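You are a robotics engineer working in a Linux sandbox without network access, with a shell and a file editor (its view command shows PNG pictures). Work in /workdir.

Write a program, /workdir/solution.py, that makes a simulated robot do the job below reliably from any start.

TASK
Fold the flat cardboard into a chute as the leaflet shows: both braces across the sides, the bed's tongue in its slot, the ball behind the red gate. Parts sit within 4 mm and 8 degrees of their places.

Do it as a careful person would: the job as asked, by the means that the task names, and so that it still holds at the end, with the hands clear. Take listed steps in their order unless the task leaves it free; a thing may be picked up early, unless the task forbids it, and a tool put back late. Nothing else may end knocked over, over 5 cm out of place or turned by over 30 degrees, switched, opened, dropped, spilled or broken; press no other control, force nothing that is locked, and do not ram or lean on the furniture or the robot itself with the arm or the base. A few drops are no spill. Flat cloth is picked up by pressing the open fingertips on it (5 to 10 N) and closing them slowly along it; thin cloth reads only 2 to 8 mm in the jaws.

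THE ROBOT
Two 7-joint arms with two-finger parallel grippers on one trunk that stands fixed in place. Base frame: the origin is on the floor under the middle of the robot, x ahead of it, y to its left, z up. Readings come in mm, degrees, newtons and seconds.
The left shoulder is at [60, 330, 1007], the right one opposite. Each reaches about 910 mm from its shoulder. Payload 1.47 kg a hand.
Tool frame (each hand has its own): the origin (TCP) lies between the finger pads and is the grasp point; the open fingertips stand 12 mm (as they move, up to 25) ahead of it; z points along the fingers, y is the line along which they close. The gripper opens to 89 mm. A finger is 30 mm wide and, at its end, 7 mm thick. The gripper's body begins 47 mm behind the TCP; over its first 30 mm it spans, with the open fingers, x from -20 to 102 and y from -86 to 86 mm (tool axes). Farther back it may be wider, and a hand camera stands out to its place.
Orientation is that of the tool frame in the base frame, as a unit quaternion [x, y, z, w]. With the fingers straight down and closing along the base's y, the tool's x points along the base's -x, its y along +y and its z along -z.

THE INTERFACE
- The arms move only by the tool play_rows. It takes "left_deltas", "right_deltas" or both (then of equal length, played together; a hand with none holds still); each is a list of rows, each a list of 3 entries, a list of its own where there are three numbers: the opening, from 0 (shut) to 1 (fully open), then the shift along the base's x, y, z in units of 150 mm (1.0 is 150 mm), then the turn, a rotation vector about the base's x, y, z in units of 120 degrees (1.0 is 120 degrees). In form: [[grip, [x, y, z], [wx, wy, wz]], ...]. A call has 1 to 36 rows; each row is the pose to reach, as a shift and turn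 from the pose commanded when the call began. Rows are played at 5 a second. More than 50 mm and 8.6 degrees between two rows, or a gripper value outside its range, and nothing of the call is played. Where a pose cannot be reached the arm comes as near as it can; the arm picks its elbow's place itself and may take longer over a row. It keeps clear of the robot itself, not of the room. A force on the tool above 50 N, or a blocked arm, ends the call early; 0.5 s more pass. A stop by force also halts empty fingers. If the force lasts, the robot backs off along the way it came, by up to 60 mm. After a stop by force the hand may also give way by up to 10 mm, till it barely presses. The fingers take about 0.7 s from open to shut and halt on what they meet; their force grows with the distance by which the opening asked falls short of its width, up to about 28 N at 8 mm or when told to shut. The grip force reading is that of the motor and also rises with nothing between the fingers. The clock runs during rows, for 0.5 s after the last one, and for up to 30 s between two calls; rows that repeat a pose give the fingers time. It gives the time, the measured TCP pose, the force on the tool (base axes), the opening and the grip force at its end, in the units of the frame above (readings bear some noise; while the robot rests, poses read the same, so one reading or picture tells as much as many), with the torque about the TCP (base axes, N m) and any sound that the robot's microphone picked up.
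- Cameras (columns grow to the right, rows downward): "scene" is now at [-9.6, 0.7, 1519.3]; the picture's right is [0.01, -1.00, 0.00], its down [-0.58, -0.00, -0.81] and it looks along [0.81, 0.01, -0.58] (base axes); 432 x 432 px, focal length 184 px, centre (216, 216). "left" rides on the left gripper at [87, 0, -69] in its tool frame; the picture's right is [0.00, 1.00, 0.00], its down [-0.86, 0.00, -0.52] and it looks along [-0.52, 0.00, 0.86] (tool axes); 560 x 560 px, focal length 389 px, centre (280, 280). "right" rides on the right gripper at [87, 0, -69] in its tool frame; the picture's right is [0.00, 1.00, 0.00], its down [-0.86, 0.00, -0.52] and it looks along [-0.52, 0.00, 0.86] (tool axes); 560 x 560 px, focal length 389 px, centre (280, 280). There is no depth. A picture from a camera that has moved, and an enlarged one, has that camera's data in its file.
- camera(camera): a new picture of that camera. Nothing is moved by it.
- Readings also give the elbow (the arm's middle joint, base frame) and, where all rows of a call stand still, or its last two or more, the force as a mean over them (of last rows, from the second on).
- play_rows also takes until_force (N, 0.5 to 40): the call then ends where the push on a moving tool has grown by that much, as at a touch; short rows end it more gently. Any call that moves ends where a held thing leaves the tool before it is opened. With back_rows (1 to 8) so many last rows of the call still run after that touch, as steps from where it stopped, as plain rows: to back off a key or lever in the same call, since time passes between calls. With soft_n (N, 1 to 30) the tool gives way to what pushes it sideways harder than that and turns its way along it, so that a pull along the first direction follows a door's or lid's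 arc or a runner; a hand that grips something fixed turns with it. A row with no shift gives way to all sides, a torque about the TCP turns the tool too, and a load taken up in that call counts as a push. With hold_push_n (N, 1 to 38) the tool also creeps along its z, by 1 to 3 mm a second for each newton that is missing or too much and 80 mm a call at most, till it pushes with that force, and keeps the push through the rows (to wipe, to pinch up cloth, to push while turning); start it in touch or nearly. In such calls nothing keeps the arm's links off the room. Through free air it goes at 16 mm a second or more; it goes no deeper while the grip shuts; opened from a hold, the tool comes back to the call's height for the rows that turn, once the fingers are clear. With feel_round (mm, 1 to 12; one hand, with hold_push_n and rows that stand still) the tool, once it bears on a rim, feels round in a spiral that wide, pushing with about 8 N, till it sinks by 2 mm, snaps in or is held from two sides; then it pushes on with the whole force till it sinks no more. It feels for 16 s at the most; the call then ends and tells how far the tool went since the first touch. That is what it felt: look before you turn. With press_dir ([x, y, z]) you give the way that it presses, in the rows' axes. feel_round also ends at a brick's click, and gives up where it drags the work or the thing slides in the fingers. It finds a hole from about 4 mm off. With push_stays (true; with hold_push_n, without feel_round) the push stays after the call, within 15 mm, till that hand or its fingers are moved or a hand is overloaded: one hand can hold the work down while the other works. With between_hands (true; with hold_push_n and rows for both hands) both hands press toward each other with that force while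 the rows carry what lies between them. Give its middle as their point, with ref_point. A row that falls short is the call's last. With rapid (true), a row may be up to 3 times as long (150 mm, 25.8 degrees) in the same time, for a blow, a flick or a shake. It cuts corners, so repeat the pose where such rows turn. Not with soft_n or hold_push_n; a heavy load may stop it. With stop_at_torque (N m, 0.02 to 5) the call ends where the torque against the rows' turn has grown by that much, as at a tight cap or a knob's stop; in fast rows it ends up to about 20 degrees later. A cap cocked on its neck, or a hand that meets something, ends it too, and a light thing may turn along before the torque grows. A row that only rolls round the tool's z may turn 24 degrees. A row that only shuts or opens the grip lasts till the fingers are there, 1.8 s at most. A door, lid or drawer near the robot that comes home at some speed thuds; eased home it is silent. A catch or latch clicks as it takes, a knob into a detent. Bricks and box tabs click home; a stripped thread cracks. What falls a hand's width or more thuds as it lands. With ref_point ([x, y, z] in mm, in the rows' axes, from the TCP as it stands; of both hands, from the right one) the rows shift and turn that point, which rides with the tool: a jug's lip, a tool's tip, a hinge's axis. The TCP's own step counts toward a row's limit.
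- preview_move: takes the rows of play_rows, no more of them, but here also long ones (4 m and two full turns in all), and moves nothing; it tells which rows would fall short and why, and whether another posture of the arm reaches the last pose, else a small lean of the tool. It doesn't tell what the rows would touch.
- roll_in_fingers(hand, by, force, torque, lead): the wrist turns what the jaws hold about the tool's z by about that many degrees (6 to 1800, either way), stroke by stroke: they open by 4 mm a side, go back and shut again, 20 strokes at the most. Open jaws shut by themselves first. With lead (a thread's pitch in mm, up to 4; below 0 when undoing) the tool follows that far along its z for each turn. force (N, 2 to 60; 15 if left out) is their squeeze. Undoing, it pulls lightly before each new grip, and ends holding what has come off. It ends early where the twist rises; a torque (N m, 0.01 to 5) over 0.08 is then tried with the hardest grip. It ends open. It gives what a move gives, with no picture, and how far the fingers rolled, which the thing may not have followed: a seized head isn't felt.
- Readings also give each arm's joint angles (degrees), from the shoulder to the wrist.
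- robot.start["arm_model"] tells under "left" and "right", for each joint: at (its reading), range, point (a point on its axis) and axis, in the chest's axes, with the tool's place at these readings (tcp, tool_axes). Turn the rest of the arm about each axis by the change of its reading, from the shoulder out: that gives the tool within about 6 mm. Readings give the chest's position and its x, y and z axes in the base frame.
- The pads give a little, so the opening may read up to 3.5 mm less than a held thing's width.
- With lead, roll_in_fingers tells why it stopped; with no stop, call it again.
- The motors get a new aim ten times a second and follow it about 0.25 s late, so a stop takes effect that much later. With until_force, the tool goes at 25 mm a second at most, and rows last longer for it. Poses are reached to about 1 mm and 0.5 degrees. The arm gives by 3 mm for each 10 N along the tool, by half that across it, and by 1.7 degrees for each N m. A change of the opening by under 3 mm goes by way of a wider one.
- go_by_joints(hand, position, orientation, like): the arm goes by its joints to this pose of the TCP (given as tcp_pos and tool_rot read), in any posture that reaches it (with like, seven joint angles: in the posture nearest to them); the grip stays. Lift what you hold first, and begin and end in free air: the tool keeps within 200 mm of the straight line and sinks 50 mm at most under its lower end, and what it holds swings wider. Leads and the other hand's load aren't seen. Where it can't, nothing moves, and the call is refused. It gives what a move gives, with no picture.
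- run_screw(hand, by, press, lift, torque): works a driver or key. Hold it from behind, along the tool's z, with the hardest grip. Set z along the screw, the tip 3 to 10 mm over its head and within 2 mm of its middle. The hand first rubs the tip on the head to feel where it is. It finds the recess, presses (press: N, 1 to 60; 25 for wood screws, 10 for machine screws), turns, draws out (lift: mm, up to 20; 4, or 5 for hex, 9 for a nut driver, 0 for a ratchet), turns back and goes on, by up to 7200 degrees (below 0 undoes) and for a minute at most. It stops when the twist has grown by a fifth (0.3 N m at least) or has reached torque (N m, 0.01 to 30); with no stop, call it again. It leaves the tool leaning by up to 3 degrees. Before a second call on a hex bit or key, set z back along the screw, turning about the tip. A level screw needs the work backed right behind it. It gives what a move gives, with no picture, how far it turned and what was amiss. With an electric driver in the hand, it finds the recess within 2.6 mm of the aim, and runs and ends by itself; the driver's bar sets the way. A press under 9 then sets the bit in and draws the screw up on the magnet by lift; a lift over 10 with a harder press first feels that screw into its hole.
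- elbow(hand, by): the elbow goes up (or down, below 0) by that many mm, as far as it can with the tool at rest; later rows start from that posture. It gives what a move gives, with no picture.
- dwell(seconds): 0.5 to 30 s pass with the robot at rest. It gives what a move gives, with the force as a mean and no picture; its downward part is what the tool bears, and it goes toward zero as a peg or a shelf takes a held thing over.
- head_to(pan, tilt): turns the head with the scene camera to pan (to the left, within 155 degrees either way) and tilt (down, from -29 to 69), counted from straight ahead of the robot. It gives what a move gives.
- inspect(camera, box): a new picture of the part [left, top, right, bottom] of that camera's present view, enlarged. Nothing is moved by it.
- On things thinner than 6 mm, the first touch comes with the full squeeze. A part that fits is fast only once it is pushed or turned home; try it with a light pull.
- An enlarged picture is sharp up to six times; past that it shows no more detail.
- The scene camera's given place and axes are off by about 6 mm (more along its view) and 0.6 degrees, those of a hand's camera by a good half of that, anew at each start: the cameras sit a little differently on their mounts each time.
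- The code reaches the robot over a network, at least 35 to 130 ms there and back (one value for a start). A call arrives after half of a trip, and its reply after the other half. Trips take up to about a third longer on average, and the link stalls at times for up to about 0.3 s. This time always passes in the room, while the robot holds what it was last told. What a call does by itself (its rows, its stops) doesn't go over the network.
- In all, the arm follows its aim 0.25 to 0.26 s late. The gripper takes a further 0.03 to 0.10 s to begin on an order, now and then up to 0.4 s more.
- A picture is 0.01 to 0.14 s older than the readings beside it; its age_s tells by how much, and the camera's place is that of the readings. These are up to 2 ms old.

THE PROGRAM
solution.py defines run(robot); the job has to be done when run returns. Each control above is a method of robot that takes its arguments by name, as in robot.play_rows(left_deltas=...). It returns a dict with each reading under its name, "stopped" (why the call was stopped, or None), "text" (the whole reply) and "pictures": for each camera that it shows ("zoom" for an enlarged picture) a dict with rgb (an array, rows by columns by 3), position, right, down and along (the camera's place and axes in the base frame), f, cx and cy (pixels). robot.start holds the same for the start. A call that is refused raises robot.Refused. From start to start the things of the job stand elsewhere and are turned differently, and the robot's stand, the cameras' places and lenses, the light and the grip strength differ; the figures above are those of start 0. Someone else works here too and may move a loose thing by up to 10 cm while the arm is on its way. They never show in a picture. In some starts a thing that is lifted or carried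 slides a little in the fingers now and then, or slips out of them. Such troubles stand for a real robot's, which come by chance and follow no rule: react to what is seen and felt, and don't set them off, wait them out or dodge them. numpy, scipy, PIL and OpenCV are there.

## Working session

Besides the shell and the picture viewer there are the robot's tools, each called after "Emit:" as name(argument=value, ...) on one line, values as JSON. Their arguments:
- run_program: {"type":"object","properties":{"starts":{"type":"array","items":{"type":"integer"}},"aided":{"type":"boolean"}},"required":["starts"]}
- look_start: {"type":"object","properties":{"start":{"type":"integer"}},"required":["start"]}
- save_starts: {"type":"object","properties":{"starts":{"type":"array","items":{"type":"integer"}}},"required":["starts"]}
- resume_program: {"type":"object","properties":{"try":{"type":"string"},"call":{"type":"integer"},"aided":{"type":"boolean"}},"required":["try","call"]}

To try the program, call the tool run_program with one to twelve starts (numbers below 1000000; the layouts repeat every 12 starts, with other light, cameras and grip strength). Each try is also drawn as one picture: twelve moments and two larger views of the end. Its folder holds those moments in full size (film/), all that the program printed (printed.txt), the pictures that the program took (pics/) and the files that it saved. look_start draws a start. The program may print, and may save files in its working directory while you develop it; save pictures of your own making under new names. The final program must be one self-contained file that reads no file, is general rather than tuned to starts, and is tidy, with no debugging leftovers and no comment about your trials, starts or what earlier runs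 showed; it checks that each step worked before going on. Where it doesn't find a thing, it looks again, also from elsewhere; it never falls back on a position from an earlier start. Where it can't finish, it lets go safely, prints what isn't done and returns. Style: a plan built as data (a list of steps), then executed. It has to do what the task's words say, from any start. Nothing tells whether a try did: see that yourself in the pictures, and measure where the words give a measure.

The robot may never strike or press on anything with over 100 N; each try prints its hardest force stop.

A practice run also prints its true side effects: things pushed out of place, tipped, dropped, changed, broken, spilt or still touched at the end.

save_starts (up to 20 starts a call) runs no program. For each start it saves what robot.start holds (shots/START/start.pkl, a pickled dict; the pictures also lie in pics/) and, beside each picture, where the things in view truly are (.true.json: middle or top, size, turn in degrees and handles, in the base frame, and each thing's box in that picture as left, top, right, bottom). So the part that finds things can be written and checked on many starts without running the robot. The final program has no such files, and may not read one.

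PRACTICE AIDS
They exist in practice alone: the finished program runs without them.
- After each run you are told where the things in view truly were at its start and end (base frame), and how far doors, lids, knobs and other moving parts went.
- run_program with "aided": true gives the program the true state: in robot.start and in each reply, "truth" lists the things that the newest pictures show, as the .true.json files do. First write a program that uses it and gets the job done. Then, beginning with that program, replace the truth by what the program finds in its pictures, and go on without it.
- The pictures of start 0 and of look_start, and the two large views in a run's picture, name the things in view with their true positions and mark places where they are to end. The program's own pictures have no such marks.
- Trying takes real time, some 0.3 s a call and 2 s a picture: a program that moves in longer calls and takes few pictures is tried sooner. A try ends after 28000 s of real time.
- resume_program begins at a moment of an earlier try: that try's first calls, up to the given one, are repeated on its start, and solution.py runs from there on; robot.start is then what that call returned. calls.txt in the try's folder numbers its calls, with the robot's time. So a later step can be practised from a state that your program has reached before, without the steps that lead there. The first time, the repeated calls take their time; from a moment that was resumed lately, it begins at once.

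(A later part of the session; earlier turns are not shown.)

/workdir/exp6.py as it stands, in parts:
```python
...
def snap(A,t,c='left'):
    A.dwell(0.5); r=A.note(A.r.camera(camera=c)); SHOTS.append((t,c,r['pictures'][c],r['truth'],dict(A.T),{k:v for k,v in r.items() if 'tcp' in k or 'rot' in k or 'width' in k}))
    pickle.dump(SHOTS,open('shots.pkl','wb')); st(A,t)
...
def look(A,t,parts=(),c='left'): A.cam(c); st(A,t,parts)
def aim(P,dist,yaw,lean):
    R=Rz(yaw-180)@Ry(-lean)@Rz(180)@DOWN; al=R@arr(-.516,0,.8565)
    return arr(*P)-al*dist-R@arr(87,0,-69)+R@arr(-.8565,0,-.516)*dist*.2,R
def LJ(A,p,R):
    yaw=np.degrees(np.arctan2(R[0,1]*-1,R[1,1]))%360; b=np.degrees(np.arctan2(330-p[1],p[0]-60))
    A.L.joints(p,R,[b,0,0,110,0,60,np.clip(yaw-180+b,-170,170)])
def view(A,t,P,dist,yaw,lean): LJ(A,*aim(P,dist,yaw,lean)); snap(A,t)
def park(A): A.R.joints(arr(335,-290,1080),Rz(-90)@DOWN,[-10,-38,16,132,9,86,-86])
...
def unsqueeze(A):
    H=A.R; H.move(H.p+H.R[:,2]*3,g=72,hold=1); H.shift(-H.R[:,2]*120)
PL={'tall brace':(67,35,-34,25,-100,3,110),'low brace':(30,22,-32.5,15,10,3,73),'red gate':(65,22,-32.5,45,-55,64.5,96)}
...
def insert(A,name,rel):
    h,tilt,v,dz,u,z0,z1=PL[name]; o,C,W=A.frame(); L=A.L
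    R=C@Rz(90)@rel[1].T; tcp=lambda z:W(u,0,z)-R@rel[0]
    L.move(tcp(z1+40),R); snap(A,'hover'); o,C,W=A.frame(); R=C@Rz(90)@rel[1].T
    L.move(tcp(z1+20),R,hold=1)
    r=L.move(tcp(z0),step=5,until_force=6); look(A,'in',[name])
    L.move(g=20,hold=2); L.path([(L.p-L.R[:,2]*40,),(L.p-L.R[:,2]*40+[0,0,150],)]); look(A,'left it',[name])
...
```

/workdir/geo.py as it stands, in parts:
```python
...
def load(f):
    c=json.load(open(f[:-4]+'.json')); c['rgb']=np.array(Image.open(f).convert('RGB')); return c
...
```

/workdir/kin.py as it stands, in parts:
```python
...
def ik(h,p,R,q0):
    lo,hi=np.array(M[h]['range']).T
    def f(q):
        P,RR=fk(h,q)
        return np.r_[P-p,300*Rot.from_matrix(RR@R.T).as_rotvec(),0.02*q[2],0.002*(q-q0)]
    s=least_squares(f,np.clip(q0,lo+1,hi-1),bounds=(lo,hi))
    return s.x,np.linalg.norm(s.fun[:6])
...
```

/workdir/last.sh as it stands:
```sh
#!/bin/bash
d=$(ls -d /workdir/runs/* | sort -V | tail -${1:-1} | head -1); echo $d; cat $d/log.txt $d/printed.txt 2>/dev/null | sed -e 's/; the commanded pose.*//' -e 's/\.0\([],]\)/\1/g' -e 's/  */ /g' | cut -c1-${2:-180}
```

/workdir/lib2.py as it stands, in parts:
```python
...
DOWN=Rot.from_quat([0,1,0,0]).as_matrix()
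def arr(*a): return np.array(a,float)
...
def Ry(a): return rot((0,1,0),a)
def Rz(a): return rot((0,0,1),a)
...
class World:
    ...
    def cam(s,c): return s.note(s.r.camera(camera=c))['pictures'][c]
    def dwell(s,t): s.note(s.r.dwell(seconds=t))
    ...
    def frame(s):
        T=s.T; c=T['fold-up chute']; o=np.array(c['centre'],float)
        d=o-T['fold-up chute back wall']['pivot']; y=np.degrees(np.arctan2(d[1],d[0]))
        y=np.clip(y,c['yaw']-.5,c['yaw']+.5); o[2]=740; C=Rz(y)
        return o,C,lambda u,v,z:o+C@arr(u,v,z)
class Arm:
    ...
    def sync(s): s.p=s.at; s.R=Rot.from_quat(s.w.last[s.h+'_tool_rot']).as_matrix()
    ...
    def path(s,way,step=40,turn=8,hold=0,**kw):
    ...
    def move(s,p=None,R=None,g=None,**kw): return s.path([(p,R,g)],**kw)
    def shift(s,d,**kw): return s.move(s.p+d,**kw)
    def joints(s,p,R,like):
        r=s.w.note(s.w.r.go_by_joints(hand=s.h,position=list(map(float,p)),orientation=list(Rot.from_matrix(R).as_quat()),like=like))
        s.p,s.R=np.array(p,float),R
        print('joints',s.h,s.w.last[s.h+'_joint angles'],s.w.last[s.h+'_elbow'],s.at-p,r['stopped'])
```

View /workdir/m.png

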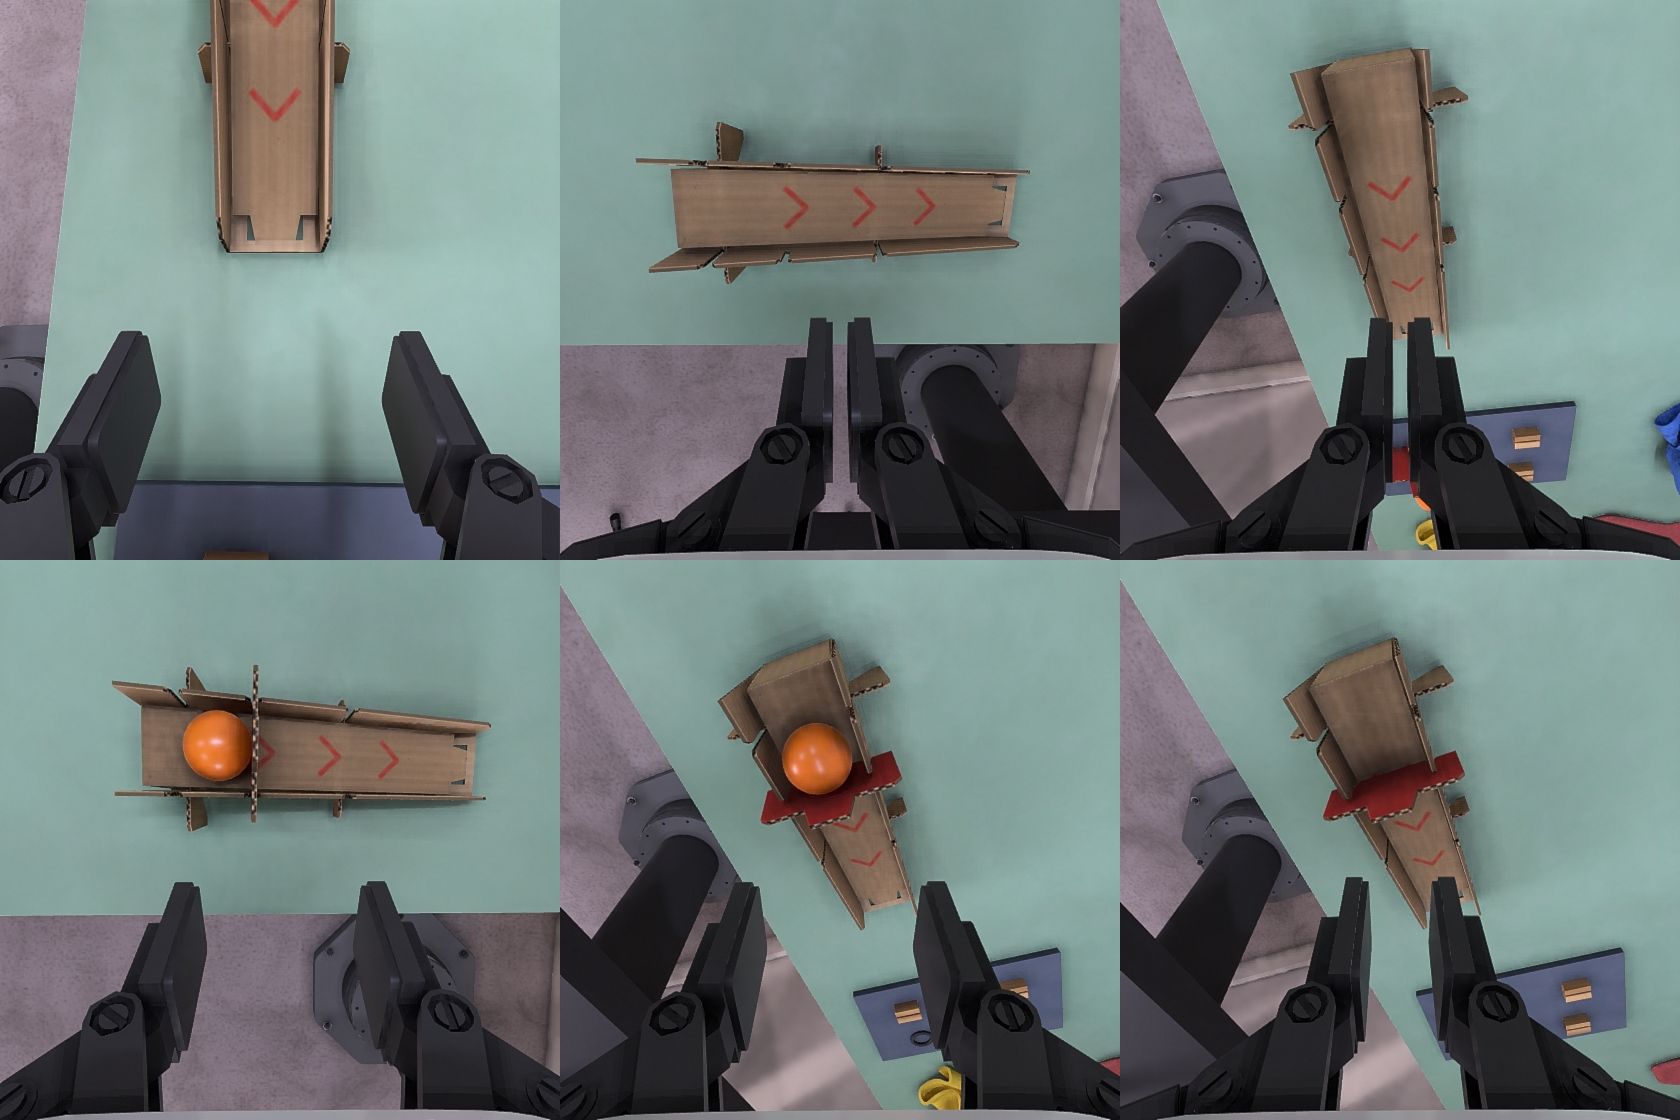

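```bash
cd /workdir; awk '{printf "%s %s %s|",$1,$2,$4}' runs/044_start10/calls.txt | cut -c4000-5200; grep -n "click" runs/044_start10/calls.txt | head; cat > solution.py <<'E'
import sys; sys.path.insert(0,'/workdir')
from exp6 import *
def run(robot):
    A=World(robot); L,H=A.L,A.R; L.g=6; H.g=56
    A.cam('scene'); A.cam('left'); A.cam('right'); o,C,W=A.frame(); L.sync(); H.sync(); look(A,'start',c='right')
    for k in range(6):
        L.move(L.p-C[:,0]*4,step=2,hold_push_n=6,press_dir=[0,0,-1]); look(A,'drag %d'%(4*k+4),c='right')
    L.shift([0,0,30],step=5); look(A,'up',c='right'); snap(A,'latched','right'); unsqueeze(A); A.dwell(20); snap(A,'free','right')
E
```

```text
7 go_by_joints|219 349.2 go_by_joints|220 350.4 dwell|221 350.4 camera|222 353.5 go_by_joints|223 354.5 dwell|224 354.6 camera|225 356.7 go_by_joints|226 357.7 dwell|227 357.8 camera|228 359.3 go_by_joints|229 360.2 play_rows|230 361.3 dwell|231 361.3 camera|232 363.7 play_rows|233 365.5 play_rows|234 365.5 camera|235 366.9 play_rows|236 368.1 play_rows|237 368.1 camera|238 370.5 go_by_joints|239 371.5 dwell|240 371.6 camera|241 372.6 play_rows|242 373.6 dwell|243 373.7 camera|244 374.7 play_rows|245 377.4 play_rows|246 377.5 camera|247 378.9 play_rows|248 380.4 play_rows|249 380.5 camera|250 382.9 go_by_joints|251 384.0 dwell|252 384.0 camera|253 386.2 go_by_joints|254 387.3 play_rows|255 388.5 play_rows|256 390.6 play_rows|257 390.7 camera|258 391.8 play_rows|259 393.5 go_by_joints|260 394.5 dwell|261 394.6 camera|262 396.4 go_by_joints|263 397.8 play_rows|264 398.8 dwell|265 398.9 camera|266 401.1 play_rows|267 402.9 play_rows|268 402.9 camera|269 404.5 play_rows|270 406.8 go_by_joints|271 407.9 dwell|272 407.9 camera|273 409.3 play_rows|274 411.5 play_rows|275 411.6 camera|276 413.1 play_rows|277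 414.9 play_rows|278 416.1 play_rows|279 419.6 dwell|280 419.7 camera|281 421.3 go_b
```

```bash
cd /workdir; awk '{printf "%s %s %s|",$1,$2,$4}' runs/044_start10/calls.txt | cut -c3500-4000
```

```text
rows|192 309.2 camera|193 312.2 play_rows|194 313.4 play_rows|195 315.1 play_rows|196 316.7 dwell|197 322.2 play_rows|198 323.7 play_rows|199 323.7 camera|200 323.8 camera|201 325.7 play_rows|202 327.4 play_rows|203 330.9 play_rows|204 333.3 play_rows|205 334.5 play_rows|206 334.5 camera|207 335.7 play_rows|208 335.7 camera|209 336.9 play_rows|210 338.6 play_rows|211 339.8 play_rows|212 340.8 dwell|213 340.9 camera|214 341.9 play_rows|215 343.4 play_rows|216 344.4 dwell|217 344.5 camera|218 346.7
```

Emit:
resume_program(try="runs/044_start10", call=207, aided=true)

```text
start 10: the program ran to its end; ended at 368 s after 25 calls; force stops 0; side effects: none; picture: runs/045_start10/film.png
truly, at the start (base frame, mm): fold-up chute middle [623.0, 193.0, 741.0], turned -88.0 degrees; tall brace middle [662.0, -77.0, 785.0], turned -2.0 degrees; low brace middle [670.0, -7.0, 767.0], turned -2.0 degrees; red gate middle [540.0, -2.0, 784.0], turned -2.0 degrees; orange ball middle [542.0, -72.0, 771.0], turned -92.0 degrees; yellow towel middle [575.0, -311.0, 768.0]; small parts board middle [603.0, -39.0, 751.0], turned -92.0 degrees; fold-up chute near side middle [552.0, 215.0, 741.0], turned to 0.0 degrees (shut 90.0, open 0.0); fold-up chute back wall middle [617.0, 365.0, 741.0], turned to -0.0 degrees (shut 90.0, open 0.0); fold-up chute far side middle [692.0, 219.0, 741.0], turned to 0.0 degrees (shut 90.0, open 0.0)
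truly, at the end (base frame, mm): fold-up chute middle [566.0, 293.0, 741.0], turned -92.0 degrees; tall brace middle [568.0, 393.0, 776.0], turned -2.0 degrees; low brace middle [565.0, 283.0, 758.0], turned -2.0 degrees; orange ball middle [542.0, -73.0, 771.0], turned -92.0 degrees; fold-up chute long bed middle [566.0, 313.0, 785.0], turned to 116.0 degrees (shut 109.0, open 0.0); fold-up chute far side middle [594.0, 317.0, 783.0], turned to 90.2 degrees (shut 90.0, open 0.0); fold-up chute near side middle [537.0, 318.0, 783.0], turned to 87.4 degrees (shut 90.0, open 0.0); small parts board middle [603.0, -41.0, 751.0], turned -92.0 degrees; yellow towel middle [575.0, -311.0, 768.0]; chute leaflet middle [973.0, 367.0, 873.0], turned -89.0 degrees; blue t-shirt middle [930.0, -82.0, 771.0]
truly, parts that move: fold-up chute near side turns from 90 (shut) to 0 (open) degrees: 0 at the start, 0 to 117.2 on the way, 87.4 at the end; fold-up chute back wall turns from 90 (shut) to 0 (open) degrees: -0 at the start, -0 to 112.1 on the way, 93.1 at the end; fold-up chute far side turns from 90 (shut) to 0 (open) degrees: 0 at the start, 0 to 130.7 on the way, 90.2 at the end; fold-up chute long bed turns from 109 (shut) to 0 (open) degrees: 0 at the start, -2.4 to 116 on the way, 116 at the end
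```

```bash
cd /workdir; ./last.sh 1 150
```

```text
/workdir/runs/045_start10
start L [567.1 288.6 813.1] [-0.4 -3. 2.6] 3.7 | [565, 293, 742] -92.0 0 [90.4, 90.9, 93.1, 106]
drag 4 L [567.4 289.8 812.9] [-0.9 -7.5 7. ] 3.7 | [565, 294, 742] -92.0 0 [90.3, 90.9, 93.1, 106.4]
drag 8 L [567.7 294.3 812.8] [-1.3 -5.6 6.5] 3.4 | [565, 295, 742] -92.0 0 [90.4, 90.9, 93.1, 108.7]
drag 12 L [568. 299.1 813.6] [-0.9 -5.7 4.9] 3.4 | [565, 295, 742] -92.0 0 [90.3, 90.9, 93.1, 110.7]
drag 16 L [568.1 302.6 813.7] [-0.1 -6.2 6.3] 2.6 | [565, 295, 742] -92.0 0 [90.3, 90.9, 93.1, 112.6]
drag 20 L [568.3 306.2 813.8] [-0.7 -6. 6.5] 2.6 | [565, 295, 742] -92.0 0 [90.3, 90.9, 93.1, 114.5]
drag 24 L [568.3 309.3 813.8] [-1.2 -7.7 6.3] 2.6 | [565, 295, 742] -92.0 0 [90.3, 90.9, 93.1, 116]
up L [567.9 314.2 840.8] [-0.7 0.1 0.9] 5.2 | [565, 293, 742] -92.0 0 [90.2, 90.9, 93.1, 116]
latched L [567.8 314.2 840.4] [-0.2 0.3 -0.9] 5.2 | [565, 293, 742] -92.0 0 [90.2, 90.9, 93.1, 116]
free L [567.9 314.1 840.4] [-0.1 0.1 0.1] 5.2 | [566, 293, 741] -92.0 0 [87.4, 90.2, 93.1, 116]
```

```bash
cd /workdir; stat -c '%y %n' runs/044_start10/solution.py runs/044_start10/log.txt runs/044_start10/film.png runs/044_start10/pics/000_left.png runs/044_start10/pics/003*.png solution.py; cat > k6.py <<'E'
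from kin import *
from lib2 import *
import json
np.set_printoptions(precision=0,suppress=True)
for s in range(12):
    T={}
    for c in ('scene','left','right'):
        j=json.load(open(f'shots/{s}/pics/000_{c}.true.json'))
        for t in (j if isinstance(j,list) else j['things']): T[t['name']]=t
    out=[]
    for n,v,dz,h in (('tall brace',-34,25,67),('low brace',-32.5,15,30),('red gate',-32.5,45,65)):
        if n not in T: out.append(None); continue
        b=T[n]; B=Rz(b['yaw']); top=arr(*b['centre'][:2],752+h); e=[]
        for tilt in ((35,45,55) if n[0]=='t' else (15,22,30)):
            R=B@Ry(-tilt)@Rz(180)@DOWN; p=top+B@arr(v,0,-dz)-R@arr(15,0,24.4)
            e.append(max(ik('left',p+[0,0,k],R,np.array([35,40,0,60,0,60,35.]))[1] for k in (0,60)))
        out.append((b['centre'][:2],b['yaw'],np.array(e)))
    print(s,T['fold-up chute']['centre'][:2],*out,T.get('orange ball',{}).get('centre'))
E
python k6.py | sed 's/\.0//g; s/array//g'
```

```text
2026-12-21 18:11:48.721788738 +0000 runs/044_start10/solution.py
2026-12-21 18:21:41.655861254 +0000 runs/044_start10/log.txt
1970-01-01 00:00:00.000000000 +0000 runs/044_start10/film.png
1970-01-01 00:00:00.000000000 +0000 runs/044_start10/pics/000_left.png
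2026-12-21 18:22:36.002670205 +0000 solution.py
0 [684, 202] ([709, -68], -2, ([0., 0., 0.])) ([717, 2], -2, ([0., 0., 0.])) ([587, 7], -2, ([0., 0., 0.])) [589, -63, 771]
1 [626, 145] ([699, -169], 1, ([0., 0., 0.])) ([702, -99], 1, ([0., 0., 0.])) ([572, -102], 1, ([0., 0., 0.])) [492, -241, 761]
2 [604, 121] ([710, -177], -6, ([0., 0., 0.])) ([723, -108], -6, ([0., 0., 0.])) ([594, -94], -6, ([0., 0., 0.])) [591, -164, 771]
3 [591, 131] ([729, -140], -1, ([0., 0., 0.])) ([735, -70], -1, ([0., 0., 0.])) ([605, -69], -1, ([0., 0., 0.])) [609, -139, 771]
4 [558, 240] ([611, -71], -3, ([0., 0., 0.])) ([620, -1], -3, ([0., 0., 0.])) ([490, 6], -3, ([0., 0., 0.])) [491, -64, 771]
5 [643, 167] ([751, -122], 0, ([0., 0., 0.])) ([756, -52], 0, ([0., 0., 0.])) ([626, -53], 0, ([0., 0., 0.])) [631, -123, 771]
6 [671, 174] ([713, -142], -12, ([0., 0., 0.])) ([732, -74], -12, ([0., 0., 0.])) ([605, -48], -12, ([0., 0., 0.])) [596, -118, 771]
7 [637, 144] ([712, -179], -3, ([0., 0., 0.])) ([721, -109], -3, ([0., 0., 0.])) ([591, -101], -3, ([0., 0., 0.])) [592, -171, 771]
8 [601, 202] ([612, -120], -4, ([0., 0., 0.])) ([621, -50], -4, ([0., 0., 0.])) ([491, -42], -4, ([0., 0., 0.])) [492, -113, 771]
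9 [649, 67] ([705, -220], 9, ([10.,  0.,  0.])) ([699, -150], 9, ([2., 0., 0.])) ([571, -171], 9, ([0., 0., 0.])) [587, -239, 771]
10 [623, 193] ([662, -77], -2, ([0., 0., 0.])) ([670, -7], -2, ([0., 0., 0.])) ([540, -2], -2, ([0., 0., 0.])) [542, -72, 771]
11 [716, 161] ([726, -132], -8, ([0., 0., 0.])) ([741, -63], -8, ([0., 0., 0.])) ([613, -45], -8, ([0., 0., 0.])) [608, -115, 771]stat: cannot statx 'runs/044_start10/pics/003*.png': No such file or directory
```

```bash
cd /workdir; cat > solution.py <<'E'
import sys,time; sys.path.insert(0,'/workdir')
from exp6 import *
def run(robot):
    A=World(robot); L,H=A.L,A.R; t0=time.time()
    LJ(A,*aim((640,200,740),480,180,31)); H.joints(arr(520,-130,1000),Rz(180)@DOWN,[20,0,0,110,0,70,20]); A.cam('right'); park(A)
    def lost(tag,name):
        if A.last['stopped'] or L.width<1.5:
            print('LOST',name,tag,(A.last['stopped'] or '')[:60],L.at); A.dwell(3); view(A,'lost',(620,20,750),420,150,25); b=A.T[name]; print('LOST at',b['centre'],b['yaw'],b['tilt']); return True
    for name,tilt in (('tall brace',48),('low brace',24),('red gate',22),('orange ball',25)):
        b=A.T[name]; c0=b['centre']
        if name in PL:
            h,_,v,dz,u,z0,z1=PL[name]; B=Rz(b['yaw']); top=arr(*b['centre'][:2],752+h)
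            R=B@Ry(-tilt)@Rz(180)@DOWN; p=top+B@arr(v,0,-dz)-R@arr(15,0,24.4); up=dz+60; g=26; g1=0
            R2=Ry(-tilt)@Rz(180)@DOWN; p2=arr(530+v,260-u,740+z0+h-dz)-R2@arr(15,0,24.4)
        else:
            R=Rz(-45)@Ry(-tilt)@Rz(180)@DOWN; p=arr(*c0)-R[:,2]*8; up=90; g=70; g1=30; R2=Rz(180)@DOWN; p2=arr(530,356,850)
        try:
            LJ(A,p+[0,0,up],R); L.move(g=g); A.cam('left'); print('AT',name,c0,A.T[name]['centre'],L.at-L.p)
            L.move(p,step=15,hold=1); L.move(g=g1,hold=3); print('GRIP',L.width,L.at-L.p,L.F)
            L.move(p+[0,0,16],step=4)
            if lost('lift1',name): continue
            L.move(p+[0,0,110])
            if lost('lift2',name): continue
            LJ(A,p2+[0,0,150],R2)
            if lost('carry',name): continue
            A.dwell(6)
            if lost('wait',name): continue
            L.move(p2+[0,0,10],step=8); print('DOWN',L.at-L.p,A.last['left_joint angles'],A.last['left_elbow'])
            if lost('down',name): continue
            A.cam('left'); b=A.T[name]; print('HELD',name,np.array(b['centre'])-L.at,b['tilt'])
            if name in PL: L.move(g=26,hold=2); L.shift([0,0,120])
        except robot.Refused as e: print('REFUSED',name,e)
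    print('TIME',time.time()-t0)
E
```

```text
(no output)
```

Emit:
run_program(starts=[12,13,14,15,16,17,18,19,20,21,22,23], aided=true)

```text
start 12: the program ran to its end; ended at 88 s after 47 calls; force stops 0; side effects: fr ball is still touched; picture: runs/046_start12/film.png
truly, at the start (base frame, mm): fold-up chute middle [684.0, 202.0, 741.0], turned -98.0 degrees; tall brace middle [709.0, -68.0, 785.0], turned -2.0 degrees; low brace middle [717.0, 2.0, 767.0], turned -2.0 degrees; red gate middle [587.0, 7.0, 784.0], turned -2.0 degrees; orange ball middle [589.0, -63.0, 771.0], turned -92.0 degrees; small parts board middle [651.0, -31.0, 751.0], turned -92.0 degrees; fold-up chute near side middle [619.0, 235.0, 741.0], turned to 0.0 degrees (shut 90.0, open 0.0); yellow towel middle [625.0, -311.0, 768.0]; fold-up chute far side middle [757.0, 217.0, 741.0], turned to 0.0 degrees (shut 90.0, open 0.0)
truly, at the end (base frame, mm): fold-up chute middle [684.0, 202.0, 741.0], turned -98.0 degrees; tall brace middle [508.0, 248.0, 773.0], turned 0.0 degrees; low brace middle [529.0, 252.0, 756.0], turned 0.0 degrees; orange ball middle [530.0, 356.0, 852.0], turned -49.0 degrees; fold-up chute near side middle [619.0, 235.0, 741.0], turned to -0.0 degrees (shut 90.0, open 0.0); fold-up chute back wall middle [707.0, 373.0, 741.0], turned to -0.0 degrees (shut 90.0, open 0.0); fold-up chute far side middle [757.0, 217.0, 741.0], turned to -0.0 degrees (shut 90.0, open 0.0); fold-up chute long bed middle [730.0, 541.0, 741.0], turned to 0.0 degrees (shut 109.0, open 0.0); small parts board middle [650.0, -28.0, 751.0], turned -92.0 degrees; yellow towel middle [625.0, -311.0, 768.0]; chute leaflet middle [958.0, 264.0, 873.0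], turned -103.0 degrees
truly, parts that move: fold-up chute near side turns from 90 (shut) to 0 (open) degrees: 0 at the start, 0 to 0 on the way, -0 at the end; fold-up chute far side turns from 90 (shut) to 0 (open) degrees: 0 at the start, 0 to 0 on the way, -0 at the end; fold-up chute back wall turns from 90 (shut) to 0 (open) degrees: -0 at the start, -0 to -0 on the way, -0 at the end; fold-up chute long bed turns from 109 (shut) to 0 (open) degrees: 0 at the start, 0 to 0 on the way, 0 at the end

start 13: the program ran to its end; ended at 96 s after 49 calls; force stops 0; side effects: fr ball is still touched; picture: runs/046_start13/film.png
truly, at the start (base frame, mm): fold-up chute middle [626.0, 145.0, 741.0], turned -93.0 degrees; tall brace middle [699.0, -169.0, 785.0], turned 1.0 degrees; low brace middle [702.0, -99.0, 767.0], turned 1.0 degrees; red gate middle [572.0, -102.0, 784.0], turned 1.0 degrees; orange ball middle [492.0, -241.0, 761.0], turned 120.0 degrees; yellow towel middle [575.0, -411.0, 768.0]; fold-up chute near side middle [557.0, 174.0, 741.0], turned to 0.0 degrees (shut 90.0, open 0.0); small parts board middle [638.0, -136.0, 751.0], turned -89.0 degrees; fold-up chute far side middle [697.0, 166.0, 741.0], turned to 0.0 degrees (shut 90.0, open 0.0); fold-up chute back wall middle [636.0, 317.0, 741.0], turned to -0.0 degrees (shut 90.0, open 0.0); blue t-shirt middle [930.0, -182.0, 771.0]; red sock middle [905.0, -387.0, 743.0]
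truly, at the end (base frame, mm): fold-up chute middle [626.0, 145.0, 741.0], turned -93.0 degrees; tall brace middle [672.0, -59.0, 753.0], turned 10.0 degrees; low brace middle [528.0, 249.0, 758.0], turned 0.0 degrees; red gate middle [521.0, 315.0, 772.0], turned -1.0 degrees; orange ball middle [531.0, 356.0, 853.0], turned 119.0 degrees; fold-up chute back wall middle [636.0, 317.0, 741.0], turned to -0.0 degrees (shut 90.0, open 0.0); fold-up chute long bed middle [645.0, 487.0, 741.0], turned to 0.0 degrees (shut 109.0, open 0.0); fold-up chute near side middle [557.0, 174.0, 741.0], turned to -0.0 degrees (shut 90.0, open 0.0); fold-up chute far side middle [697.0, 166.0, 741.0], turned to -0.0 degrees (shut 90.0, open 0.0); chute leaflet middle [942.0, 294.0, 873.0], turned -83.0 degrees; yellow towel middle [575.0, -411.0, 768.0]
truly, parts that move: fold-up chute near side turns from 90 (shut) to 0 (open) degrees: 0 at the start, 0 to 0 on the way, -0 at the end; fold-up chute far side turns from 90 (shut) to 0 (open) degrees: 0 at the start, 0 to 0 on the way, -0 at the end; fold-up chute back wall turns from 90 (shut) to 0 (open) degrees: -0 at the start, -0 to -0 on the way, -0 at the end; fold-up chute long bed turns from 109 (shut) to 0 (open) degrees: 0 at the start, 0 to 0 on the way, 0 at the end

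start 14: the program ran to its end; ended at 90 s after 47 calls; force stops 0; side effects: fr ball is still touched; picture: runs/046_start14/film.png
truly, at the start (base frame, mm): fold-up chute middle [604.0, 121.0, 741.0], turned -102.0 degrees; tall brace middle [710.0, -177.0, 785.0], turned -6.0 degrees; low brace middle [723.0, -108.0, 767.0], turned -6.0 degrees; red gate middle [594.0, -94.0, 784.0], turned -6.0 degrees; orange ball middle [591.0, -164.0, 771.0], turned -96.0 degrees; fold-up chute near side middle [540.0, 159.0, 741.0], turned to 0.0 degrees (shut 90.0, open 0.0); fold-up chute back wall middle [639.0, 290.0, 741.0], turned to -0.0 degrees (shut 90.0, open 0.0); fold-up chute far side middle [677.0, 131.0, 741.0], turned to 0.0 degrees (shut 90.0, open 0.0); yellow towel middle [575.0, -411.0, 768.0]; fold-up chute long bed middle [674.0, 457.0, 741.0], turned to 0.0 degrees (shut 109.0, open 0.0); small parts board middle [655.0, -136.0, 751.0], turned -96.0 degrees
truly, at the end (base frame, mm): fold-up chute middle [604.0, 121.0, 741.0], turned -102.0 degrees; tall brace middle [694.0, -94.0, 774.0], turned -6.0 degrees; red gate middle [520.0, 315.0, 772.0], turned 0.0 degrees; orange ball middle [530.0, 356.0, 852.0], turned -54.0 degrees; fold-up chute back wall middle [639.0, 290.0, 741.0], turned to -0.0 degrees (shut 90.0, open 0.0); fold-up chute long bed middle [674.0, 457.0, 741.0], turned to 0.0 degrees (shut 109.0, open 0.0); fold-up chute near side middle [540.0, 159.0, 741.0], turned to 0.0 degrees (shut 90.0, open 0.0); fold-up chute far side middle [677.0, 131.0, 741.0], turned to 0.0 degrees (shut 90.0, open 0.0); yellow towel middle [575.0, -411.0, 768.0]; chute leaflet middle [969.0, 254.0, 873.0], turned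 -75.0 degrees
truly, parts that move: fold-up chute near side turns from 90 (shut) to 0 (open) degrees: 0 at the start, 0 to 0 on the way, 0 at the end; fold-up chute back wall turns from 90 (shut) to 0 (open) degrees: -0 at the start, -0 to -0 on the way, -0 at the end; fold-up chute far side turns from 90 (shut) to 0 (open) degrees: 0 at the start, 0 to 0 on the way, 0 at the end; fold-up chute long bed turns from 109 (shut) to 0 (open) degrees: 0 at the start, 0 to 0 on the way, 0 at the end

start 15: the program ran to its end; ended at 107 s after 53 calls; force stops 0; side effects: fr ball is still touched; picture: runs/046_start15/film.png
truly, at the start (base frame, mm): fold-up chute middle [591.0, 131.0, 741.0], turned -109.0 degrees; tall brace middle [729.0, -140.0, 785.0], turned -1.0 degrees; low brace middle [735.0, -70.0, 767.0], turned -1.0 degrees; red gate middle [605.0, -69.0, 784.0], turned -1.0 degrees; orange ball middle [609.0, -139.0, 771.0], turned -95.0 degrees; fold-up chute near side middle [533.0, 176.0, 741.0], turned to 0.0 degrees (shut 90.0, open 0.0); yellow towel middle [575.0, -361.0, 768.0]; small parts board middle [670.0, -104.0, 751.0], turned -91.0 degrees; fold-up chute far side middle [665.0, 132.0, 741.0], turned to 0.0 degrees (shut 90.0, open 0.0)
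truly, at the end (base frame, mm): fold-up chute middle [591.0, 131.0, 741.0], turned -109.0 degrees; tall brace middle [680.0, -110.0, 758.0], turned 8.0 degrees; low brace middle [530.0, 248.0, 758.0], turned 0.0 degrees; red gate middle [529.0, 315.0, 772.0], turned 0.0 degrees; orange ball middle [529.0, 356.0, 851.0], turned -60.0 degrees; fold-up chute back wall middle [646.0, 294.0, 741.0], turned to -0.0 degrees (shut 90.0, open 0.0); fold-up chute near side middle [533.0, 176.0, 741.0], turned to -0.0 degrees (shut 90.0, open 0.0); fold-up chute long bed middle [701.0, 456.0, 741.0], turned to 0.0 degrees (shut 109.0, open 0.0); fold-up chute far side middle [665.0, 132.0, 741.0], turned to -0.0 degrees (shut 90.0, open 0.0); yellow towel middle [575.0, -361.0, 768.0]; chute leaflet middle [939.0, 328.0, 873.0], turned -98.0 degrees
truly, parts that move: fold-up chute near side turns from 90 (shut) to 0 (open) degrees: 0 at the start, 0 to 0 on the way, -0 at the end; fold-up chute far side turns from 90 (shut) to 0 (open) degrees: 0 at the start, 0 to 0 on the way, -0 at the end; fold-up chute back wall turns from 90 (shut) to 0 (open) degrees: -0 at the start, -0 to -0 on the way, -0 at the end; fold-up chute long bed turns from 109 (shut) to 0 (open) degrees: 0 at the start, 0 to 0 on the way, 0 at the end

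start 16: the program ran to its end; ended at 96 s after 49 calls; force stops 0; side effects: fr ball is still touched; picture: runs/046_start16/film.png
truly, at the start (base frame, mm): fold-up chute middle [558.0, 240.0, 741.0], turned -93.0 degrees; tall brace middle [611.0, -71.0, 785.0], turned -3.0 degrees; low brace middle [620.0, -1.0, 767.0], turned -3.0 degrees; red gate middle [490.0, 6.0, 784.0], turned -3.0 degrees; orange ball middle [491.0, -64.0, 771.0], turned -93.0 degrees; fold-up chute near side middle [490.0, 269.0, 741.0], turned to 0.0 degrees (shut 90.0, open 0.0); fold-up chute far side middle [629.0, 261.0, 741.0], turned to 0.0 degrees (shut 90.0, open 0.0); fold-up chute back wall middle [568.0, 413.0, 741.0], turned to -0.0 degrees (shut 90.0, open 0.0); yellow towel middle [525.0, -311.0, 768.0]; small parts board middle [553.0, -33.0, 751.0], turned -93.0 degrees; chute leaflet middle [863.0, 252.0, 873.0], turned -81.0 degrees; fold-up chute long bed middle [578.0, 582.0, 741.0], turned to 0.0 degrees (shut 109.0, open 0.0)
truly, at the end (base frame, mm): fold-up chute middle [558.0, 240.0, 741.0], turned -93.0 degrees; tall brace middle [583.0, -41.0, 761.0], turned -8.0 degrees; low brace middle [528.0, 228.0, 744.0], turned -1.0 degrees; red gate middle [523.0, 281.0, 744.0], turned 0.0 degrees; orange ball middle [529.0, 355.0, 852.0], turned -51.0 degrees; fold-up chute back wall middle [568.0, 413.0, 741.0], turned to -0.0 degrees (shut 90.0, open 0.0); fold-up chute near side middle [490.0, 269.0, 741.0], turned to 0.0 degrees (shut 90.0, open 0.0); fold-up chute far side middle [629.0, 261.0, 741.0], turned to -0.0 degrees (shut 90.0, open 0.0); fold-up chute long bed middle [578.0, 582.0, 741.0], turned to 0.0 degrees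 (shut 109.0, open 0.0); chute leaflet middle [863.0, 252.0, 873.0], turned -81.0 degrees; yellow towel middle [525.0, -311.0, 768.0]; small parts board middle [552.0, -32.0, 751.0], turned -93.0 degrees
truly, parts that move: fold-up chute near side turns from 90 (shut) to 0 (open) degrees: 0 at the start, 0 to 0 on the way, 0 at the end; fold-up chute far side turns from 90 (shut) to 0 (open) degrees: 0 at the start, 0 to 0 on the way, -0 at the end; fold-up chute back wall turns from 90 (shut) to 0 (open) degrees: -0 at the start, -0 to -0 on the way, -0 at the end; fold-up chute long bed turns from 109 (shut) to 0 (open) degrees: 0 at the start, 0 to 0 on the way, 0 at the end

start 17: the program ran to its end; ended at 98 s after 49 calls; force stops 0; side effects: fr ball is still touched; picture: runs/046_start17/film.png
truly, at the start (base frame, mm): fold-up chute middle [643.0, 167.0, 741.0], turned -95.0 degrees; tall brace middle [751.0, -122.0, 785.0], turned 0.0 degrees; low brace middle [756.0, -52.0, 767.0], turned 0.0 degrees; red gate middle [626.0, -53.0, 784.0], turned 0.0 degrees; orange ball middle [631.0, -123.0, 771.0], turned -90.0 degrees; fold-up chute near side middle [576.0, 198.0, 741.0], turned to 0.0 degrees (shut 90.0, open 0.0); yellow towel middle [575.0, -361.0, 768.0]; small parts board middle [691.0, -88.0, 751.0], turned -90.0 degrees; fold-up chute back wall middle [658.0, 339.0, 741.0], turned to -0.0 degrees (shut 90.0, open 0.0); fold-up chute far side middle [715.0, 186.0, 741.0], turned to 0.0 degrees (shut 90.0, open 0.0)
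truly, at the end (base frame, mm): fold-up chute middle [643.0, 167.0, 741.0], turned -95.0 degrees; tall brace middle [726.0, -11.0, 753.0], turned 6.0 degrees; low brace middle [530.0, 250.0, 758.0], turned 0.0 degrees; red gate middle [520.0, 315.0, 772.0], turned 0.0 degrees; orange ball middle [527.0, 356.0, 855.0], turned -47.0 degrees; fold-up chute back wall middle [658.0, 339.0, 741.0], turned to -0.0 degrees (shut 90.0, open 0.0); fold-up chute near side middle [576.0, 198.0, 741.0], turned to -0.0 degrees (shut 90.0, open 0.0); fold-up chute long bed middle [673.0, 509.0, 741.0], turned to 0.0 degrees (shut 109.0, open 0.0); fold-up chute far side middle [715.0, 186.0, 741.0], turned to -0.0 degrees (shut 90.0, open 0.0); yellow towel middle [575.0, -361.0, 768.0]; chute leaflet middle [958.0, 357.0, 873.0], turned -98.0 degrees
truly, parts that move: fold-up chute near side turns from 90 (shut) to 0 (open) degrees: 0 at the start, 0 to 0 on the way, -0 at the end; fold-up chute back wall turns from 90 (shut) to 0 (open) degrees: -0 at the start, -0 to -0 on the way, -0 at the end; fold-up chute far side turns from 90 (shut) to 0 (open) degrees: 0 at the start, 0 to 0 on the way, -0 at the end; fold-up chute long bed turns from 109 (shut) to 0 (open) degrees: 0 at the start, 0 to 0 on the way, 0 at the end

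start 18: the program ran to its end; ended at 98 s after 49 calls; force stops 0; side effects: fr ball is still touched; picture: runs/046_start18/film.png
truly, at the start (base frame, mm): fold-up chute middle [671.0, 174.0, 741.0], turned -95.0 degrees; tall brace middle [713.0, -142.0, 785.0], turned -12.0 degrees; low brace middle [732.0, -74.0, 767.0], turned -12.0 degrees; red gate middle [605.0, -48.0, 784.0], turned -12.0 degrees; orange ball middle [596.0, -118.0, 771.0], turned -102.0 degrees; yellow towel middle [625.0, -361.0, 768.0]; small parts board middle [662.0, -96.0, 751.0], turned -102.0 degrees; fold-up chute near side middle [604.0, 204.0, 741.0], turned to 0.0 degrees (shut 90.0, open 0.0)
truly, at the end (base frame, mm): fold-up chute middle [671.0, 174.0, 741.0], turned -95.0 degrees; tall brace middle [699.0, -110.0, 762.0], turned -19.0 degrees; low brace middle [521.0, 250.0, 756.0], turned 0.0 degrees; red gate middle [523.0, 286.0, 744.0], turned 6.0 degrees; orange ball middle [529.0, 356.0, 852.0], turned -59.0 degrees; fold-up chute back wall middle [685.0, 346.0, 741.0], turned to -0.0 degrees (shut 90.0, open 0.0); fold-up chute near side middle [604.0, 204.0, 741.0], turned to -0.0 degrees (shut 90.0, open 0.0); fold-up chute long bed middle [699.0, 516.0, 741.0], turned to 0.0 degrees (shut 109.0, open 0.0); fold-up chute far side middle [743.0, 193.0, 741.0], turned to -0.0 degrees (shut 90.0, open 0.0); yellow towel middle [625.0, -361.0, 768.0]
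truly, parts that move: fold-up chute near side turns from 90 (shut) to 0 (open) degrees: 0 at the start, 0 to 0 on the way, -0 at the end; fold-up chute back wall turns from 90 (shut) to 0 (open) degrees: -0 at the start, -0 to -0 on the way, -0 at the end; fold-up chute far side turns from 90 (shut) to 0 (open) degrees: 0 at the start, 0 to 0 on the way, -0 at the end; fold-up chute long bed turns from 109 (shut) to 0 (open) degrees: 0 at the start, 0 to 0 on the way, 0 at the end

start 19: the program ran to its end; ended at 101 s after 49 calls; force stops 0; side effects: fr ball is still touched; picture: runs/046_start19/film.png
truly, at the start (base frame, mm): fold-up chute middle [637.0, 144.0, 741.0], turned -86.0 degrees; tall brace middle [712.0, -179.0, 785.0], turned -3.0 degrees; low brace middle [721.0, -109.0, 767.0], turned -3.0 degrees; red gate middle [591.0, -101.0, 784.0], turned -3.0 degrees; orange ball middle [592.0, -171.0, 771.0], turned -93.0 degrees; fold-up chute near side middle [566.0, 164.0, 741.0], turned to 0.0 degrees (shut 90.0, open 0.0); fold-up chute back wall middle [624.0, 317.0, 741.0], turned to -0.0 degrees (shut 90.0, open 0.0); fold-up chute far side middle [705.0, 174.0, 741.0], turned to 0.0 degrees (shut 90.0, open 0.0); fold-up chute long bed middle [611.0, 486.0, 741.0], turned to 0.0 degrees (shut 109.0, open 0.0); yellow towel middle [575.0, -411.0, 768.0]; small parts board middle [654.0, -140.0, 751.0], turned -93.0 degrees
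truly, at the end (base frame, mm): fold-up chute middle [637.0, 144.0, 741.0], turned -86.0 degrees; tall brace middle [492.0, 249.0, 776.0], turned -1.0 degrees; low brace middle [529.0, 252.0, 758.0], turned 0.0 degrees; red gate middle [519.0, 315.0, 772.0], turned 0.0 degrees; orange ball middle [530.0, 356.0, 852.0], turned -51.0 degrees; fold-up chute back wall middle [624.0, 317.0, 741.0], turned to -0.0 degrees (shut 90.0, open 0.0); fold-up chute long bed middle [611.0, 486.0, 741.0], turned to 0.0 degrees (shut 109.0, open 0.0); fold-up chute near side middle [566.0, 164.0, 741.0], turned to -0.0 degrees (shut 90.0, open 0.0); fold-up chute far side middle [705.0, 174.0, 741.0], turned to 0.0 degrees (shut 90.0, open 0.0); yellow towel middle [575.0, -411.0, 768.0]; chute leaflet middle [921.0, 182.0, 873.0], turned -99.0 degrees
truly, parts that move: fold-up chute near side turns from 90 (shut) to 0 (open) degrees: 0 at the start, 0 to 0 on the way, -0 at the end; fold-up chute back wall turns from 90 (shut) to 0 (open) degrees: -0 at the start, -0 to -0 on the way, -0 at the end; fold-up chute far side turns from 90 (shut) to 0 (open) degrees: 0 at the start, 0 to 0 on the way, 0 at the end; fold-up chute long bed turns from 109 (shut) to 0 (open) degrees: 0 at the start, 0 to 0 on the way, 0 at the end

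start 20: the program ran to its end; ended at 89 s after 47 calls; force stops 0; side effects: fr ball is still touched; picture: runs/046_start20/film.png
truly, at the start (base frame, mm): fold-up chute middle [601.0, 202.0, 741.0], turned -109.0 degrees; tall brace middle [612.0, -120.0, 785.0], turned -4.0 degrees; low brace middle [621.0, -50.0, 767.0], turned -4.0 degrees; red gate middle [491.0, -42.0, 784.0], turned -4.0 degrees; orange ball middle [492.0, -113.0, 771.0], turned -94.0 degrees; fold-up chute near side middle [543.0, 247.0, 741.0], turned to 0.0 degrees (shut 90.0, open 0.0); small parts board middle [554.0, -81.0, 751.0], turned -94.0 degrees; fold-up chute far side middle [676.0, 203.0, 741.0], turned to 0.0 degrees (shut 90.0, open 0.0); yellow towel middle [525.0, -361.0, 768.0]; fold-up chute back wall middle [656.0, 365.0, 741.0], turned to -0.0 degrees (shut 90.0, open 0.0)
truly, at the end (base frame, mm): fold-up chute middle [601.0, 202.0, 741.0], turned -109.0 degrees; tall brace middle [591.0, -38.0, 774.0], turned -3.0 degrees; red gate middle [523.0, 315.0, 775.0], turned 0.0 degrees; orange ball middle [530.0, 356.0, 852.0], turned -51.0 degrees; fold-up chute near side middle [543.0, 247.0, 741.0], turned to -0.0 degrees (shut 90.0, open 0.0); fold-up chute back wall middle [656.0, 365.0, 741.0], turned to -0.0 degrees (shut 90.0, open 0.0); fold-up chute far side middle [676.0, 203.0, 741.0], turned to -0.0 degrees (shut 90.0, open 0.0); fold-up chute long bed middle [711.0, 526.0, 741.0], turned to 0.0 degrees (shut 109.0, open 0.0); yellow towel middle [525.0, -361.0, 768.0]; chute leaflet middle [884.0, 193.0, 873.0], turned -93.0 degrees
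truly, parts that move: fold-up chute near side turns from 90 (shut) to 0 (open) degrees: 0 at the start, 0 to 0 on the way, -0 at the end; fold-up chute far side turns from 90 (shut) to 0 (open) degrees: 0 at the start, 0 to 0 on the way, -0 at the end; fold-up chute back wall turns from 90 (shut) to 0 (open) degrees: -0 at the start, -0 to -0 on the way, -0 at the end; fold-up chute long bed turns from 109 (shut) to 0 (open) degrees: 0 at the start, 0 to 0 on the way, 0 at the end

start 21: the program ran to its end; ended at 117 s after 54 calls; force stops 0; side effects: fr ball is still touched; picture: runs/046_start21/film.png
truly, at the start (base frame, mm): fold-up chute middle [649.0, 67.0, 741.0], turned -92.0 degrees; tall brace middle [705.0, -220.0, 785.0], turned 9.0 degrees; low brace middle [699.0, -150.0, 767.0], turned 9.0 degrees; red gate middle [571.0, -171.0, 784.0], turned 9.0 degrees; orange ball middle [587.0, -239.0, 771.0], turned -81.0 degrees; fold-up chute near side middle [580.0, 95.0, 741.0], turned to 0.0 degrees (shut 90.0, open 0.0); small parts board middle [641.0, -195.0, 751.0], turned -81.0 degrees; yellow towel middle [625.0, -461.0, 768.0]; fold-up chute back wall middle [655.0, 240.0, 741.0], turned to -0.0 degrees (shut 90.0, open 0.0); fold-up chute far side middle [720.0, 89.0, 741.0], turned to 0.0 degrees (shut 90.0, open 0.0)
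truly, at the end (base frame, mm): fold-up chute middle [649.0, 67.0, 741.0], turned -92.0 degrees; tall brace middle [524.0, 397.0, 741.0], turned 1.0 degrees; low brace middle [531.0, 251.0, 755.0], turned 0.0 degrees; red gate middle [523.0, 350.0, 744.0], turned 0.0 degrees; orange ball middle [530.0, 356.0, 851.0], turned -39.0 degrees; fold-up chute long bed middle [662.0, 410.0, 741.0], turned to 0.0 degrees (shut 109.0, open 0.0); fold-up chute back wall middle [655.0, 240.0, 741.0], turned to -0.0 degrees (shut 90.0, open 0.0); fold-up chute near side middle [580.0, 95.0, 741.0], turned to 0.0 degrees (shut 90.0, open 0.0); fold-up chute far side middle [720.0, 89.0, 741.0], turned to 0.0 degrees (shut 90.0, open 0.0)
truly, parts that move: fold-up chute near side turns from 90 (shut) to 0 (open) degrees: 0 at the start, 0 to 0 on the way, 0 at the end; fold-up chute back wall turns from 90 (shut) to 0 (open) degrees: -0 at the start, -0 to -0 on the way, -0 at the end; fold-up chute far side turns from 90 (shut) to 0 (open) degrees: 0 at the start, 0 to 0 on the way, 0 at the end; fold-up chute long bed turns from 109 (shut) to 0 (open) degrees: 0 at the start, 0 to 0 on the way, 0 at the end

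start 22: the program ran to its end; ended at 102 s after 49 calls; force stops 0; side effects: fr ball is still touched; picture: runs/046_start22/film.png
truly, at the start (base frame, mm): fold-up chute middle [623.0, 193.0, 741.0], turned -88.0 degrees; tall brace middle [662.0, -77.0, 785.0], turned -2.0 degrees; low brace middle [670.0, -7.0, 767.0], turned -2.0 degrees; red gate middle [540.0, -2.0, 784.0], turned -2.0 degrees; orange ball middle [542.0, -72.0, 771.0], turned -92.0 degrees; fold-up chute near side middle [552.0, 215.0, 741.0], turned to 0.0 degrees (shut 90.0, open 0.0); yellow towel middle [575.0, -311.0, 768.0]; small parts board middle [603.0, -39.0, 751.0], turned -92.0 degrees; fold-up chute back wall middle [617.0, 365.0, 741.0], turned to -0.0 degrees (shut 90.0, open 0.0); fold-up chute far side middle [692.0, 219.0, 741.0], turned to 0.0 degrees (shut 90.0, open 0.0)
truly, at the end (base frame, mm): fold-up chute middle [623.0, 193.0, 741.0], turned -88.0 degrees; tall brace middle [506.0, 282.0, 748.0], turned 0.0 degrees; low brace middle [528.0, 268.0, 744.0], turned 0.0 degrees; red gate middle [528.0, 353.0, 741.0], turned 2.0 degrees; orange ball middle [530.0, 357.0, 853.0], turned -50.0 degrees; fold-up chute back wall middle [617.0, 365.0, 741.0], turned to -0.0 degrees (shut 90.0, open 0.0); fold-up chute near side middle [552.0, 215.0, 741.0], turned to -0.0 degrees (shut 90.0, open 0.0); fold-up chute long bed middle [612.0, 535.0, 741.0], turned to 0.0 degrees (shut 109.0, open 0.0); fold-up chute far side middle [692.0, 219.0, 741.0], turned to 0.0 degrees (shut 90.0, open 0.0); yellow towel middle [575.0, -311.0, 768.0]; small parts board middle [603.0, -37.0, 751.0], turned -92.0 degrees; chute leaflet middle [973.0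, 367.0, 873.0], turned -89.0 degrees
truly, parts that move: fold-up chute near side turns from 90 (shut) to 0 (open) degrees: 0 at the start, 0 to 0 on the way, -0 at the end; fold-up chute back wall turns from 90 (shut) to 0 (open) degrees: -0 at the start, -0 to -0 on the way, -0 at the end; fold-up chute far side turns from 90 (shut) to 0 (open) degrees: 0 at the start, 0 to 0 on the way, 0 at the end; fold-up chute long bed turns from 109 (shut) to 0 (open) degrees: 0 at the start, 0 to 0 on the way, 0 at the end

start 23: the program ran to its end; ended at 97 s after 49 calls; force stops 0; side effects: fr ball is still touched; picture: runs/046_start23/film.png
truly, at the start (base frame, mm): fold-up chute middle [716.0, 161.0, 741.0], turned -91.0 degrees; tall brace middle [726.0, -132.0, 785.0], turned -8.0 degrees; low brace middle [741.0, -63.0, 767.0], turned -8.0 degrees; red gate middle [613.0, -45.0, 784.0], turned -8.0 degrees; orange ball middle [608.0, -115.0, 771.0], turned -98.0 degrees; yellow towel middle [625.0, -361.0, 768.0]; small parts board middle [672.0, -89.0, 751.0], turned -98.0 degrees; fold-up chute near side middle [646.0, 187.0, 741.0], turned to 0.0 degrees (shut 90.0, open 0.0)
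truly, at the end (base frame, mm): fold-up chute middle [716.0, 161.0, 741.0], turned -91.0 degrees; tall brace middle [711.0, -22.0, 753.0], turned -4.0 degrees; low brace middle [530.0, 250.0, 755.0], turned 0.0 degrees; red gate middle [519.0, 314.0, 772.0], turned 0.0 degrees; orange ball middle [530.0, 356.0, 852.0], turned -55.0 degrees; fold-up chute back wall middle [720.0, 333.0, 741.0], turned to -0.0 degrees (shut 90.0, open 0.0); fold-up chute near side middle [646.0, 187.0, 741.0], turned to 0.0 degrees (shut 90.0, open 0.0); fold-up chute long bed middle [724.0, 504.0, 741.0], turned to 0.0 degrees (shut 109.0, open 0.0); fold-up chute far side middle [786.0, 184.0, 741.0], turned to 0.0 degrees (shut 90.0, open 0.0); yellow towel middle [625.0, -361.0, 768.0]
truly, parts that move: fold-up chute near side turns from 90 (shut) to 0 (open) degrees: 0 at the start, 0 to 0 on the way, 0 at the end; fold-up chute far side turns from 90 (shut) to 0 (open) degrees: 0 at the start, 0 to 0 on the way, 0 at the end; fold-up chute long bed turns from 109 (shut) to 0 (open) degrees: 0 at the start, 0 to 0 on the way, 0 at the end; fold-up chute back wall turns from 90 (shut) to 0 (open) degrees: -0 at the start, -0 to -0 on the way, -0 at the end
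```

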